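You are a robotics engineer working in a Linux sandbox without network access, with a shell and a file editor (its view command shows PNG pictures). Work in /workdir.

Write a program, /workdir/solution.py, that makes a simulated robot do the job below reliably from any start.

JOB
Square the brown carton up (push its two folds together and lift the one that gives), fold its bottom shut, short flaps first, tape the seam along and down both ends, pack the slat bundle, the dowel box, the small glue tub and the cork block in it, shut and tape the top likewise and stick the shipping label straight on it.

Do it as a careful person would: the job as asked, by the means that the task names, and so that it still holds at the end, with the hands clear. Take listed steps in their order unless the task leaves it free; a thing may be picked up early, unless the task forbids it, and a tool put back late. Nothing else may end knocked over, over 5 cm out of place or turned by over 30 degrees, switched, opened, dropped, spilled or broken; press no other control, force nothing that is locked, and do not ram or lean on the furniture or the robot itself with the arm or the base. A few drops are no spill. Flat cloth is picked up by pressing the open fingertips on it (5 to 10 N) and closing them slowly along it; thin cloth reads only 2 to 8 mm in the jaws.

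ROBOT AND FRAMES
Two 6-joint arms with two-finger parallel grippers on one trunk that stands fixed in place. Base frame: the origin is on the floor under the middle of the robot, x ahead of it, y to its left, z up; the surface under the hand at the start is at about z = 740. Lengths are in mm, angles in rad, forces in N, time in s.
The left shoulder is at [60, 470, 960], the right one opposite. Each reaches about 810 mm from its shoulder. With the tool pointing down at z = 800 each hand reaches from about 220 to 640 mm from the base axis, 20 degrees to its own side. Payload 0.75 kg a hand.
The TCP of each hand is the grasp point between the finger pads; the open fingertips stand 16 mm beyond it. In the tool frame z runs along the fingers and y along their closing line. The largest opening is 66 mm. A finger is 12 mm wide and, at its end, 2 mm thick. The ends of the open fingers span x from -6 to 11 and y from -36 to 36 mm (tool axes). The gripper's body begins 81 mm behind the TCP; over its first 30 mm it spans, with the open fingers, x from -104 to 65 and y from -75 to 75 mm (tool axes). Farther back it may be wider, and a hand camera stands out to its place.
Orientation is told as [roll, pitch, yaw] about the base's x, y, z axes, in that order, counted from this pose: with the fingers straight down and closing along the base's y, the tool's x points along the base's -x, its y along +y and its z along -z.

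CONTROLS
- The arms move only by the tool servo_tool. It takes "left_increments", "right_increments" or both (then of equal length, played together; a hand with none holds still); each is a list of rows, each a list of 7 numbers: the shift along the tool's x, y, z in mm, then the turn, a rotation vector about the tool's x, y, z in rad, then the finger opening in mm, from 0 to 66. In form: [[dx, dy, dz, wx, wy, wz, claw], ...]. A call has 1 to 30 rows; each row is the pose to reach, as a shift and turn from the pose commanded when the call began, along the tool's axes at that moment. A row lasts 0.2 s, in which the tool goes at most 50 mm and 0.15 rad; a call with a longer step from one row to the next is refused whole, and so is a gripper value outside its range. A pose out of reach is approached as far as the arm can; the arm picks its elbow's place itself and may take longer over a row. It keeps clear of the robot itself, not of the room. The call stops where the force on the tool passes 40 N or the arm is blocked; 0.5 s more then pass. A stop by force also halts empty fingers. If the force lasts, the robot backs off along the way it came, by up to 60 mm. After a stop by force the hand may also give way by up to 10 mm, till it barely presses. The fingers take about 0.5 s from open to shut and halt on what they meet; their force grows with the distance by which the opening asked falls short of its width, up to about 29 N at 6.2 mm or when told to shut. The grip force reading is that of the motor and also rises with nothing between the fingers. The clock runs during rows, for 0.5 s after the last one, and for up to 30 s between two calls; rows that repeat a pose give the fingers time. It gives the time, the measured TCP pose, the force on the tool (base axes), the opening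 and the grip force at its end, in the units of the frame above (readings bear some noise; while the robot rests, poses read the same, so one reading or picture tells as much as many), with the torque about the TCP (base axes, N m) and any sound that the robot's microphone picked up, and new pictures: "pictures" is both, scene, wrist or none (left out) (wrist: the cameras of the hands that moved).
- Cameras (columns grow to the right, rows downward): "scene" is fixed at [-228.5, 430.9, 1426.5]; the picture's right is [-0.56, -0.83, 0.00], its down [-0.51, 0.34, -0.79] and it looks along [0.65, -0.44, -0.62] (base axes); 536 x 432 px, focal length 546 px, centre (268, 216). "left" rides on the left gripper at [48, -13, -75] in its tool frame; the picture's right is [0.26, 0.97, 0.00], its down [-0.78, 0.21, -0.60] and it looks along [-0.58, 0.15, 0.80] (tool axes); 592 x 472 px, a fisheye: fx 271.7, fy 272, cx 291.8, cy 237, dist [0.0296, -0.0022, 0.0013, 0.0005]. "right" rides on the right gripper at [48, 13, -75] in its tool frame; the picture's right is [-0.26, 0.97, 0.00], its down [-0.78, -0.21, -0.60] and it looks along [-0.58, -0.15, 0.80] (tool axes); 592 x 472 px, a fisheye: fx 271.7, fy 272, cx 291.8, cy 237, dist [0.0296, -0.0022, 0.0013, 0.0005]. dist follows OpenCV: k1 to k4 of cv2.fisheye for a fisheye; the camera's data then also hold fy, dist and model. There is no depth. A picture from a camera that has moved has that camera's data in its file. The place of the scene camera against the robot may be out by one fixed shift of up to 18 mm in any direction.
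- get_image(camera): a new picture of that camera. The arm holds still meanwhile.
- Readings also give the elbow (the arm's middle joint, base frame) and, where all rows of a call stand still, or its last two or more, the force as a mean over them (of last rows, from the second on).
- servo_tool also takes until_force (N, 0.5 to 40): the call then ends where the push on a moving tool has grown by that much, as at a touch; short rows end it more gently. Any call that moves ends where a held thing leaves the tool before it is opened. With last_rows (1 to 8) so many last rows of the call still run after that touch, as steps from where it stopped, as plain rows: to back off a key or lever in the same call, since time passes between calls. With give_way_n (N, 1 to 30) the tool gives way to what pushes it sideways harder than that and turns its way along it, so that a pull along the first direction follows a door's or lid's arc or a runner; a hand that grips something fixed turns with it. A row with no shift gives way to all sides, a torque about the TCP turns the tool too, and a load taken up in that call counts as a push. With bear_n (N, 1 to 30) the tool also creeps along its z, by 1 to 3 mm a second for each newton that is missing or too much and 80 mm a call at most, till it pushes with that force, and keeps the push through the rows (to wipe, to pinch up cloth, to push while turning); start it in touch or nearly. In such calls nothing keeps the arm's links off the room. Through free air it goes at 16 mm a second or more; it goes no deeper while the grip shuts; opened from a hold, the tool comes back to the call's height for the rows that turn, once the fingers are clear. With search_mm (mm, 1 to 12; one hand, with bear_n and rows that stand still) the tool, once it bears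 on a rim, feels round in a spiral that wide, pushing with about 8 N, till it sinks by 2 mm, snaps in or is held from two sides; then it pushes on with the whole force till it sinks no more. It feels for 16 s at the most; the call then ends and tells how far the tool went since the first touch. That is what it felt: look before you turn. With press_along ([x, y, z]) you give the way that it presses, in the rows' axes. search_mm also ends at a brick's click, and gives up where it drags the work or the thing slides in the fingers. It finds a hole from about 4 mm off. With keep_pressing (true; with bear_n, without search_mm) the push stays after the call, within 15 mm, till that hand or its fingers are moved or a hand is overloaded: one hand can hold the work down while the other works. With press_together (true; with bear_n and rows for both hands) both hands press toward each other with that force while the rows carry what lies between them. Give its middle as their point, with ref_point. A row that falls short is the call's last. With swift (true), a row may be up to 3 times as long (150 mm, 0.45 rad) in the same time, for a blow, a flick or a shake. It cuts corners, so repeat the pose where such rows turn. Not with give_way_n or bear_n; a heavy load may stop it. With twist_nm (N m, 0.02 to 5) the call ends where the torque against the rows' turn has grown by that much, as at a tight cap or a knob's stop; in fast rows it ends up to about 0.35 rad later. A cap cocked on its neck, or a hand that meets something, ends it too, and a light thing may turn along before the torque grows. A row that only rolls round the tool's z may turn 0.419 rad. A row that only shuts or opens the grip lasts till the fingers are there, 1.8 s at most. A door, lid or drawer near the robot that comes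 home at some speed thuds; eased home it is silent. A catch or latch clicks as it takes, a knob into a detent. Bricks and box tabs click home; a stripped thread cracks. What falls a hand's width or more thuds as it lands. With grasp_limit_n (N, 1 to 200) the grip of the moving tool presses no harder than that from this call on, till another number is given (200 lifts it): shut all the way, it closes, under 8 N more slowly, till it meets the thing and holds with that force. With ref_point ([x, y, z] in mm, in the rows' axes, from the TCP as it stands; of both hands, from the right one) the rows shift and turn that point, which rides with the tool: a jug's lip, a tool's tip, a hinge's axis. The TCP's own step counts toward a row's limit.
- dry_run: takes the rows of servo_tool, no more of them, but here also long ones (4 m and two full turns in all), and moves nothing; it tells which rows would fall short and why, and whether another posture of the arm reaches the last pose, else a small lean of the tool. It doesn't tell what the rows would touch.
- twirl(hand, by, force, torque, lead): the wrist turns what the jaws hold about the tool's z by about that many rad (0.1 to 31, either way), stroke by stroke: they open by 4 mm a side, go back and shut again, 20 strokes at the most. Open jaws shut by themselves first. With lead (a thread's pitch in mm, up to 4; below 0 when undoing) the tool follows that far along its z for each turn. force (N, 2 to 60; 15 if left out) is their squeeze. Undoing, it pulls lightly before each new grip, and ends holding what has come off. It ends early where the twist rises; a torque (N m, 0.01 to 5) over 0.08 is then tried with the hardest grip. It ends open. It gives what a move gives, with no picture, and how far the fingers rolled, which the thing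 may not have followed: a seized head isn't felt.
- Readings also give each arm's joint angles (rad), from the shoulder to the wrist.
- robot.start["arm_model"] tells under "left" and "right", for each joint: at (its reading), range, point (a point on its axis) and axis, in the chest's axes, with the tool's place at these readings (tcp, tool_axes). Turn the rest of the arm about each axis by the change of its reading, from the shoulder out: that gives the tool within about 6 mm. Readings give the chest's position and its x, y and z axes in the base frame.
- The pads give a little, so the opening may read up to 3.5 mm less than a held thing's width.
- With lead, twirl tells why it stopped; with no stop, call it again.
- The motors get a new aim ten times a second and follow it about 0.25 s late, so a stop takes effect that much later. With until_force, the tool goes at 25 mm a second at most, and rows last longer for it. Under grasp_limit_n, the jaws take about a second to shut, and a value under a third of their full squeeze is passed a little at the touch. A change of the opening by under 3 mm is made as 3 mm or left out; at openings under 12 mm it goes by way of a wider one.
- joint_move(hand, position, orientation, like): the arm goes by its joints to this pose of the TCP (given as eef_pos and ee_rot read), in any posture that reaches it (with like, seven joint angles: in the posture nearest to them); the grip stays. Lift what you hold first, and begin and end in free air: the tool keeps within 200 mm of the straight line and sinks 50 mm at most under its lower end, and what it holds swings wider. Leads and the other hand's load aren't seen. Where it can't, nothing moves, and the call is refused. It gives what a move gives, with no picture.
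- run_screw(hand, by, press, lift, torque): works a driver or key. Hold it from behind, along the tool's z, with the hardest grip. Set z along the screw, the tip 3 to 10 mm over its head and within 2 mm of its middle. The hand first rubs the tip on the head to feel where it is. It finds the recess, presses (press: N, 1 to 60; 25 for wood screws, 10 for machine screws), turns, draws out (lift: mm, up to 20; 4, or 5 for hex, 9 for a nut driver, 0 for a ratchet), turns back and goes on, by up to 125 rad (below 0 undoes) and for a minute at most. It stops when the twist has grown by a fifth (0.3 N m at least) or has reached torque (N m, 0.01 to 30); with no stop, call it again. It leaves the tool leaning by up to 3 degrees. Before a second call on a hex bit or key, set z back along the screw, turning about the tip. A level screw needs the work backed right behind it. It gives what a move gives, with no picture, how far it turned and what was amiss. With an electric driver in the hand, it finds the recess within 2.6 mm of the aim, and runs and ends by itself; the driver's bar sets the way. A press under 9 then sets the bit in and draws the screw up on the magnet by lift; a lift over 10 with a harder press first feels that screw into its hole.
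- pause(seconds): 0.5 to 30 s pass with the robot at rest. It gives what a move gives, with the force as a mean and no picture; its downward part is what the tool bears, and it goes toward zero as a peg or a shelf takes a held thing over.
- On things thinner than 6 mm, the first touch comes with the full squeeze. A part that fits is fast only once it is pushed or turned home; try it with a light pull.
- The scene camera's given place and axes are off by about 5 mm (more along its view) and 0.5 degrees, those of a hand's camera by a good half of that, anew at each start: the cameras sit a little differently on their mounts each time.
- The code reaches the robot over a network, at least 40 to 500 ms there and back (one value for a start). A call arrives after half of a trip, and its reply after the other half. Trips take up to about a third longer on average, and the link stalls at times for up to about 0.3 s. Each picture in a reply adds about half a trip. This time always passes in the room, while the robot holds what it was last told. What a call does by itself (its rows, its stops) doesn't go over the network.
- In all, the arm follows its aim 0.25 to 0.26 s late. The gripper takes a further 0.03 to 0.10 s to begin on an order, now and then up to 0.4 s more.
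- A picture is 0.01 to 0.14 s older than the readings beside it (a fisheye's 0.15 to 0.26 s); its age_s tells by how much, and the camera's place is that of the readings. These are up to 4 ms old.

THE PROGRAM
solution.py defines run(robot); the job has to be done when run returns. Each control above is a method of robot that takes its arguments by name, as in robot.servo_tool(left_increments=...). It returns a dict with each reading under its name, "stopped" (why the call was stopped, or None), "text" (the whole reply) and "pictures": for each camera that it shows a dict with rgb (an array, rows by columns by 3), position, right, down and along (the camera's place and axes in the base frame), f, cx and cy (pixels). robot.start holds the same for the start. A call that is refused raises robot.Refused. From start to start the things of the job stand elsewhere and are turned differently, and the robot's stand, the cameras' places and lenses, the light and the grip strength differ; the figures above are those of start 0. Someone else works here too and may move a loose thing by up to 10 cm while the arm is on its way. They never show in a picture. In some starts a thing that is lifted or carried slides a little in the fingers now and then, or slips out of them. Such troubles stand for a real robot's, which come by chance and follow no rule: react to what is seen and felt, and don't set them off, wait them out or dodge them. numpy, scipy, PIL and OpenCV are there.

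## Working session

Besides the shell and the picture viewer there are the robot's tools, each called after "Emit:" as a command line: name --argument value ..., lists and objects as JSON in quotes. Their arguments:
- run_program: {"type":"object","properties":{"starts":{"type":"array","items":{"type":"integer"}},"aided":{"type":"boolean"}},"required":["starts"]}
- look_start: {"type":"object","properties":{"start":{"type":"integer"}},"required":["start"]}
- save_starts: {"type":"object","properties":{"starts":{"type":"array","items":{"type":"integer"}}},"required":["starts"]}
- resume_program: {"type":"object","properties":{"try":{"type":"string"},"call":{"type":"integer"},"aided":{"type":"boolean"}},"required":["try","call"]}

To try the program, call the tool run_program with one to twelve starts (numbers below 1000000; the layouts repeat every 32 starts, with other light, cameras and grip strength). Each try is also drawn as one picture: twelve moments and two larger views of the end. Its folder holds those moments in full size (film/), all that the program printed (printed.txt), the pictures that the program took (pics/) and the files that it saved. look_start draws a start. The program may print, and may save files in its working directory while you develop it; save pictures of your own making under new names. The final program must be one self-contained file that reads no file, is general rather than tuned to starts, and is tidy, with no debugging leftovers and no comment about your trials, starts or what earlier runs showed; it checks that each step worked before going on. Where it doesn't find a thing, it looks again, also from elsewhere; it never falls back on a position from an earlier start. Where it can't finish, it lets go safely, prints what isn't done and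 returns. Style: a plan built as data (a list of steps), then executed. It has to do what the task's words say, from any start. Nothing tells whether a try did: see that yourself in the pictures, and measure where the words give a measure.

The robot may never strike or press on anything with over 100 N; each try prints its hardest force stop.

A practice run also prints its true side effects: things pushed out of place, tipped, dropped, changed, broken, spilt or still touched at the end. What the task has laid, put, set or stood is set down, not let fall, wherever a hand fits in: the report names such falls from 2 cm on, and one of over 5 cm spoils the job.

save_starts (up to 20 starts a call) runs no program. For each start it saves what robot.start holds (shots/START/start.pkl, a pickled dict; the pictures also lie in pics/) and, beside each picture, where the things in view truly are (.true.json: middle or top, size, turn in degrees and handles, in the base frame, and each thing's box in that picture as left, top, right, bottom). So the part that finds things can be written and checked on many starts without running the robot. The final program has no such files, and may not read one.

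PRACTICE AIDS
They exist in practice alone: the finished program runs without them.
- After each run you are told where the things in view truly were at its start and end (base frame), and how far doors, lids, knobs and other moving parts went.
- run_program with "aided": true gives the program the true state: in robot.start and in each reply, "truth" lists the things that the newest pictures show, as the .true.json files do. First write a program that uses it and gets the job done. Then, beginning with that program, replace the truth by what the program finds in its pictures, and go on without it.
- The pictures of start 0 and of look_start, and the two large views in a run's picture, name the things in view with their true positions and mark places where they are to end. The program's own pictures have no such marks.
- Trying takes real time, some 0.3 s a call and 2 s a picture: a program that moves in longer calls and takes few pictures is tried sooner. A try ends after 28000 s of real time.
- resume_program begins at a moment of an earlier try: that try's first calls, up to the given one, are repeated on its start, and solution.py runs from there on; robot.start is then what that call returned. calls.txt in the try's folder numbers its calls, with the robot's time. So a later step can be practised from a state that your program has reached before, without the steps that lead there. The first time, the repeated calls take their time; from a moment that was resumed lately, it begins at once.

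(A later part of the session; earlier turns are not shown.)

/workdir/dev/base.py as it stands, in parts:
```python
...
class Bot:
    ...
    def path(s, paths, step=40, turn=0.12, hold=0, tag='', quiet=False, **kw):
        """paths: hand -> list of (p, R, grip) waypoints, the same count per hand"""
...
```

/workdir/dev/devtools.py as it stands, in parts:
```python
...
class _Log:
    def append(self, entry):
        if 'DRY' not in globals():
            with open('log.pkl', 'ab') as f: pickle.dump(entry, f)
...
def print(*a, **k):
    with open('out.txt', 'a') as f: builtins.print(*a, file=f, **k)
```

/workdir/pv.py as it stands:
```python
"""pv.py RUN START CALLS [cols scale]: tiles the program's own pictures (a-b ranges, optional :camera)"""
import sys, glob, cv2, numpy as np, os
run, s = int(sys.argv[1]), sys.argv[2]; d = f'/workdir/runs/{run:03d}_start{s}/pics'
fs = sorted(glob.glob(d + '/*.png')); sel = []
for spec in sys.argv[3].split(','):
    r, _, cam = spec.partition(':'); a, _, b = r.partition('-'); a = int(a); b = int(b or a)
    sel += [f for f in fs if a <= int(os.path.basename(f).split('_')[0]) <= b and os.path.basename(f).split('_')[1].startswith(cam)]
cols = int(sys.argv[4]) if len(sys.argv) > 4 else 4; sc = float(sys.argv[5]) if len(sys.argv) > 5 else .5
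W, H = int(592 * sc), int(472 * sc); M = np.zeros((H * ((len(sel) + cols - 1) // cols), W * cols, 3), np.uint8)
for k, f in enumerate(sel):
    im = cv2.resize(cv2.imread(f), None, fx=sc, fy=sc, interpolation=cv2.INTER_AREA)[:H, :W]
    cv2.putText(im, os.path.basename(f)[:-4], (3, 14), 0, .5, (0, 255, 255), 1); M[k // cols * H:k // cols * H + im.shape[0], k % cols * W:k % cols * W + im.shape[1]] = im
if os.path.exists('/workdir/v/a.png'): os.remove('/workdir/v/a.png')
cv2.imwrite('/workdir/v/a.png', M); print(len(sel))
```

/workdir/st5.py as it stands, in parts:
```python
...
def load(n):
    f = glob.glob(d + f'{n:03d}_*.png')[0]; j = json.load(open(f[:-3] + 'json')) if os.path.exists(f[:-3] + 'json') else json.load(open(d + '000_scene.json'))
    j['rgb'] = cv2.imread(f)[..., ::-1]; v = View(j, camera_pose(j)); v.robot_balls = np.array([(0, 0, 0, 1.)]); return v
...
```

```bash
cd /workdir && grep -n -A4 "def at_packing" src/*.py; grep -n "^SLOTS" -A3 src/*.py; ./py - <<'E'
import glob, json, os, numpy as np
d='/workdir/runs/110_start254/pics/'
for f in sorted(glob.glob(d+'*_left.json')):
    n=int(os.path.basename(f)[:3])
    if n>1000 or n<0: continue
    j=json.load(open(f)); p=np.array(j['position']); a=np.array(j['along'])
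    hit=p+a*(800-p[2])/a[2]
    if n>=190: print(n,p.round().astype(int).tolist(),hit[:2].round().astype(int).tolist(),end=' | ')
E
```

```text
src/i_steps.py:177:def at_packing(job):
src/i_steps.py-178-    T = off_edge(job, (X + Y) / 2) @ shift(0, 0, TABLE + HEIGHT / 2 + 2) @ PACK_PLACE
src/i_steps.py-179-    return Carton(T, 90, [0] * 4 + [90] * 4)
src/i_steps.py-180-
src/i_steps.py-181-
src/i_steps.py:15:SLOTS = dict(slat=(-42, 0, 0, 36), dowel=(42, 26, 0, 10), tub=(-42, 36, 30, 0), cork=(42, 26, 34, 10))
src/i_steps.py-16-
src/i_steps.py-17-
src/i_steps.py-18-def survey(job):
191 [139, 69, 931] [447, 51] | 197 [432, 8, 1094] [413, -32] | 204 [407, 32, 1110] [380, -20] | 214 [262, -49, 1084] [459, 136] | 221 [279, -62, 1070] [497, 101] | 226 [310, 71, 1069] [891, -201] | 232 [292, 51, 927] [-18316, 7923] | 244 [292, 50, 926] [-9179, 4037] | 249 [289, 49, 926] [-10467, 4685] | 255 [361, 69, 1087] [515, -88] | 261 [257, -1, 967] [642, -176] | 287 [256, 0, 968] [640, -175] | 297 [255, 0, 968] [637, -173] | 306 [256, 0, 967] [641, -174] | 318 [458, 63, 974] [136, -651] | 323 [454, 69, 944] [179, -561] | 335 [454, 69, 945] [182, -555] | 366 [179, 72, 1102] [683, -143] | 369 [179, 72, 1102] [683, -143] | 381 [484, 38, 936] [441, 17] | 391 [482, 183, 969] [431, 151] | 397 [311, 412, 1081] [627, 477] | 399 [311, 412, 1081] [627, 477] | 404 [545, 435, 889] [419, 357] | 407 [542, 435, 841] [484, 399] | 414 [360, 52, 1036] [328, -78] | 420 [360, 52, 1038] [330, -81] | 426 [360, 53, 1038] [330, -83] | 429 [360, 53, 1038] [330, -83] | 431 [360, 53, 1038] [330, -83] | 437 [470, 500, 890] [639, 590] | 444 [472, 501, 842] [548, 543] | 456 [442, 84, 1004] [395, -296] | 460 [444, 82, 1005] [389, -296] | 466 [444, 81, 1006] [389, -297] | 469 [444, 81, 1007] [389, -300] | 471 [444, 81,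 1008] [389, -302] | 473 [445, 81, 1009] [390, -307] | 479 [613, 223, 866] [881, 15] | 482 [619, 226, 817] [687, 173] | 490 [401, 310, 867] [633, 624] | 500 [400, 306, 874] [656, 653] | 502 [400, 306, 874] [657, 653] | 504 [400, 306, 874] [658, 654] | 509 [411, 312, 892] [515, 453] | 512 [407, 312, 846] [459, 379] | 519 [389, 120, 1008] [293, -203] | 523 [385, 121, 1006] [293, -201] | 533 [387, 118, 1006] [291, -209] | 536 [387, 118, 1007] [291, -211] | 538 [387, 118, 1008] [292, -211] | 542 [591, 314, 888] [720, 425] | 547 [593, 314, 839] [651, 363] | 556 [444, 82, 1001] [394, -292] | 560 [444, 81, 1001] [390, -292] | 568 [444, 80, 1001] [391, -295] | 574 [311, 410, 1082] [635, 472] | 580 [311, 411, 1082] [634, 473] | 587 [311, 411, 1082] [635, 473] | 597 [261, -52, 1006] [402, 83] | 603 [275, -68, 993] [427, 55] | 608 [212, -70, 996] [651, -250] | 614 [239, -28, 880] [365, -149] | 618 [217, -68, 994] [649, -225] | 624 [307, 67, 983] [708, -121] | 632 [287, 48, 855] [-5877, 2478] | 641 [287, 48, 855] [-4908, 2086] | 646 [286, 48, 854] [-3013, 1373] | 653 [356, 75, 1012] [466, -41] | 659 [256, 4, 894] [464, -94] | 684 [256, 4, 894] [463, -94] | 694 [256, 4, 894] [463, -93] | 707 [460, 64, 901] [263, -363] | 712 [458, 68, 870] [319, -239] | 723 [458, 68, 870] [320, -236] | 762 [182, 74, 1029] [560, -95] | 788 [282, 110, 1099] [652, -273] | 792 [282, 110, 1099] [653, -274] | 808 [266, -20, 883] [775, -280] | 819 [282, -76, 924] [1097, -468] | 822 [282, -76, 924] [1098, -469] | 830 [312, 410, 1081] [630, 475] | 835 [312, 410, 1081] [629, 475] | 
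```

```bash
cd /workdir && ./py pv.py 110 254 '567-569,596-598,365-371' 4 .45
```

```text
12
```

View /workdir/v/a.png

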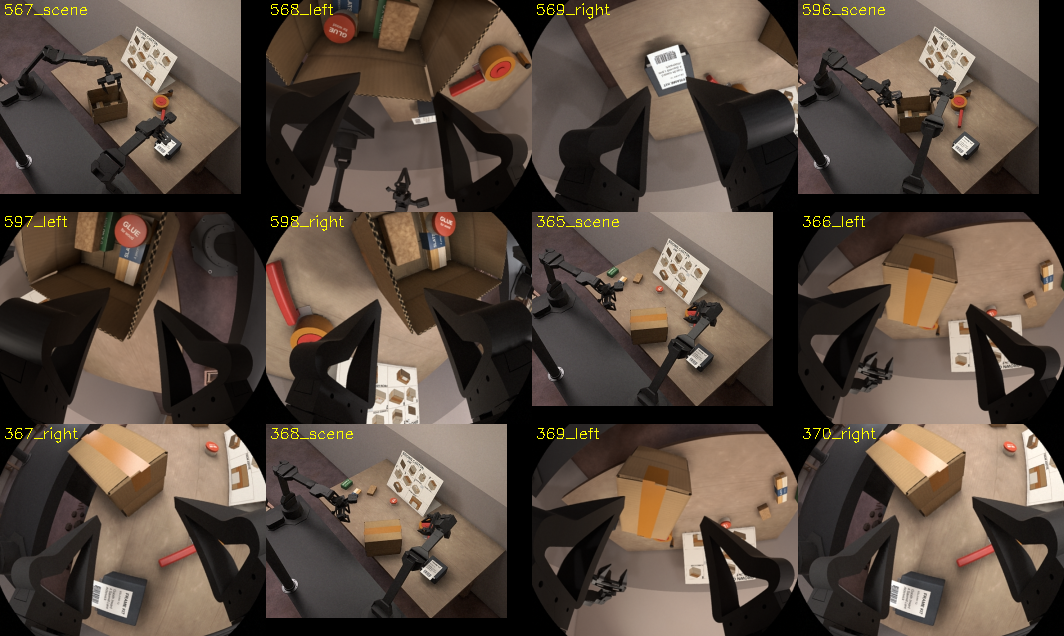

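```bash
cd /workdir && ./py - <<'E'
import glob, json, os, cv2, numpy as np
ims=[]
for s in range(248,260):
    d=f'/workdir/runs/110_start{s}/pics/'; pick=None
    for f in sorted(glob.glob(d+'*_left.json')):
        n=int(os.path.basename(f).split('_')[0]); j=json.load(open(f)); p=np.array(j['position']); a=np.array(j['along'])
        hit=p+a*(800-p[2])/a[2]
        if n>450 and 970<p[2]<1040 and p[0]<300 and -95<p[1]<-15 and hit[1]>20 and pick is None: pick=n
    im=cv2.imread(f'{d}{pick:03d}_left.png')[0:260,120:480] if pick else np.zeros((260,360,3),np.uint8)
    im=cv2.resize(im,(270,195),interpolation=cv2.INTER_AREA); im=np.clip(im*1.4,0,255).astype(np.uint8); cv2.putText(im,f'{s} {pick}',(3,14),0,.5,(0,255,255),1); ims.append(im)
d='/workdir/runs/110_start254/pics/'
big=[cv2.resize(cv2.imread(d+f)[0:260,120:480],(540,390)) for f in ('369_left.png','370_right.png')]
cv2.imwrite('/workdir/v/b.png',np.vstack([np.hstack(ims[i:i+4]) for i in range(0,12,4)]+[np.hstack(big)]))
E
```

```text
(no output)
```

View /workdir/v/b.png

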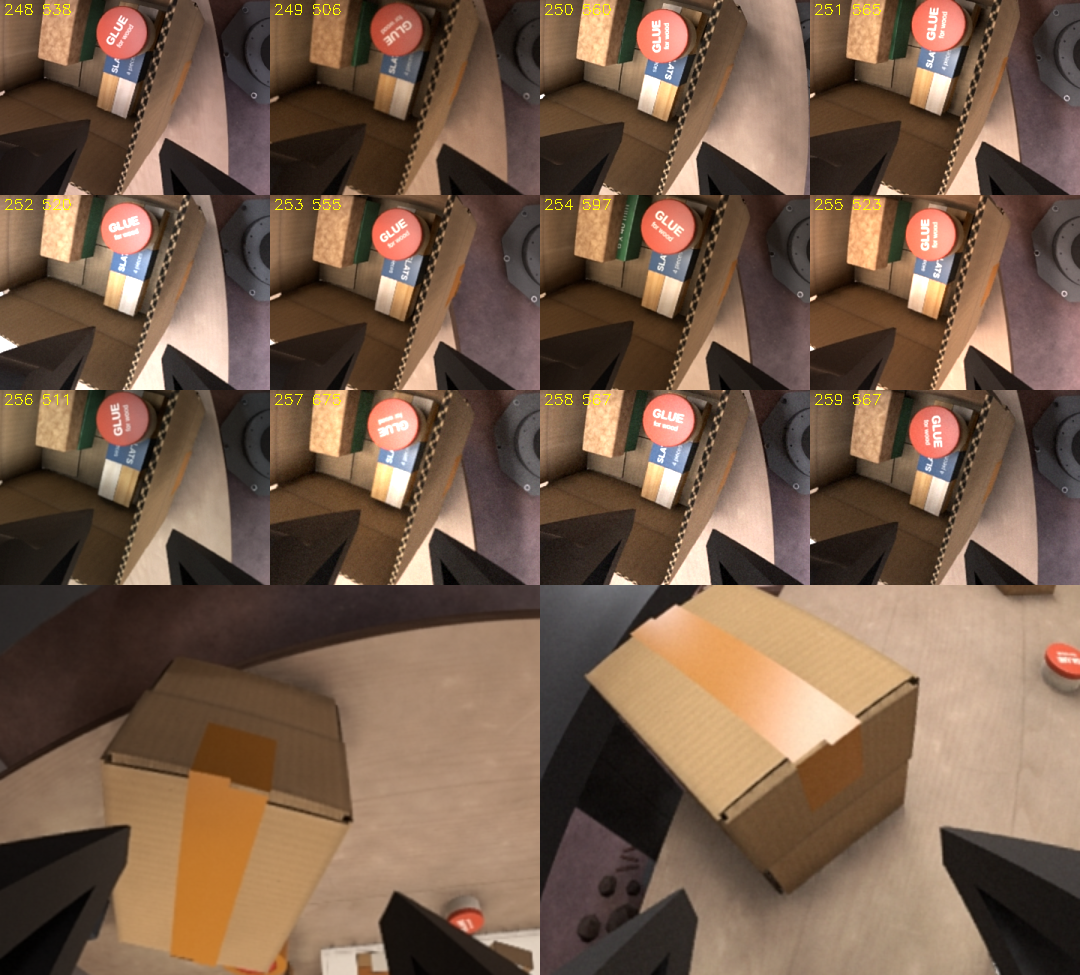

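```bash
cd /workdir && for s in $(seq 248 259); do cmp -s solution.py runs/110_start$s/solution.py && echo "$s same file: $(tr '\n' ' ' < runs/110_start$s/printed.txt | cut -c1-600)"; done; echo; grep -nE "^(import|from) " solution.py; grep -nE "\bopen\(|imread|imwrite|pickle|truth|#dev|np\.load|np\.save" solution.py; grep -c "print(" solution.py
```

```text
248 same file: 
249 same file: 
250 same file: Trying to shut and tape the top: the front flap does not go down. 
251 same file: 
252 same file: 
253 same file: 
254 same file: 
255 same file: 
256 same file: 
257 same file: Trying to shut and tape the bottom: stopped in row 12 (right hand): the held thing left the tool; the commanded pose is now the measured one. 
258 same file: 
259 same file: Trying to shut and tape the bottom: stopped in row 28 (right hand): the held thing left the tool; the commanded pose is now the measured one. Trying to shut and tape the top: the hands cannot get there. Trying to shut and tape the top: the hands cannot get there. Trying to shut and tape the top: the hands cannot get there. Trying to shut and tape the top: the hands cannot get there. Not done: shut and tape the top; stick the label on; press the label on; tidy up 

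5:import contextlib
6:import itertools
7:import re
8:from functools import partial
10:import cv2
11:import numpy as np
12:from scipy.optimize import least_squares, minimize
2
```

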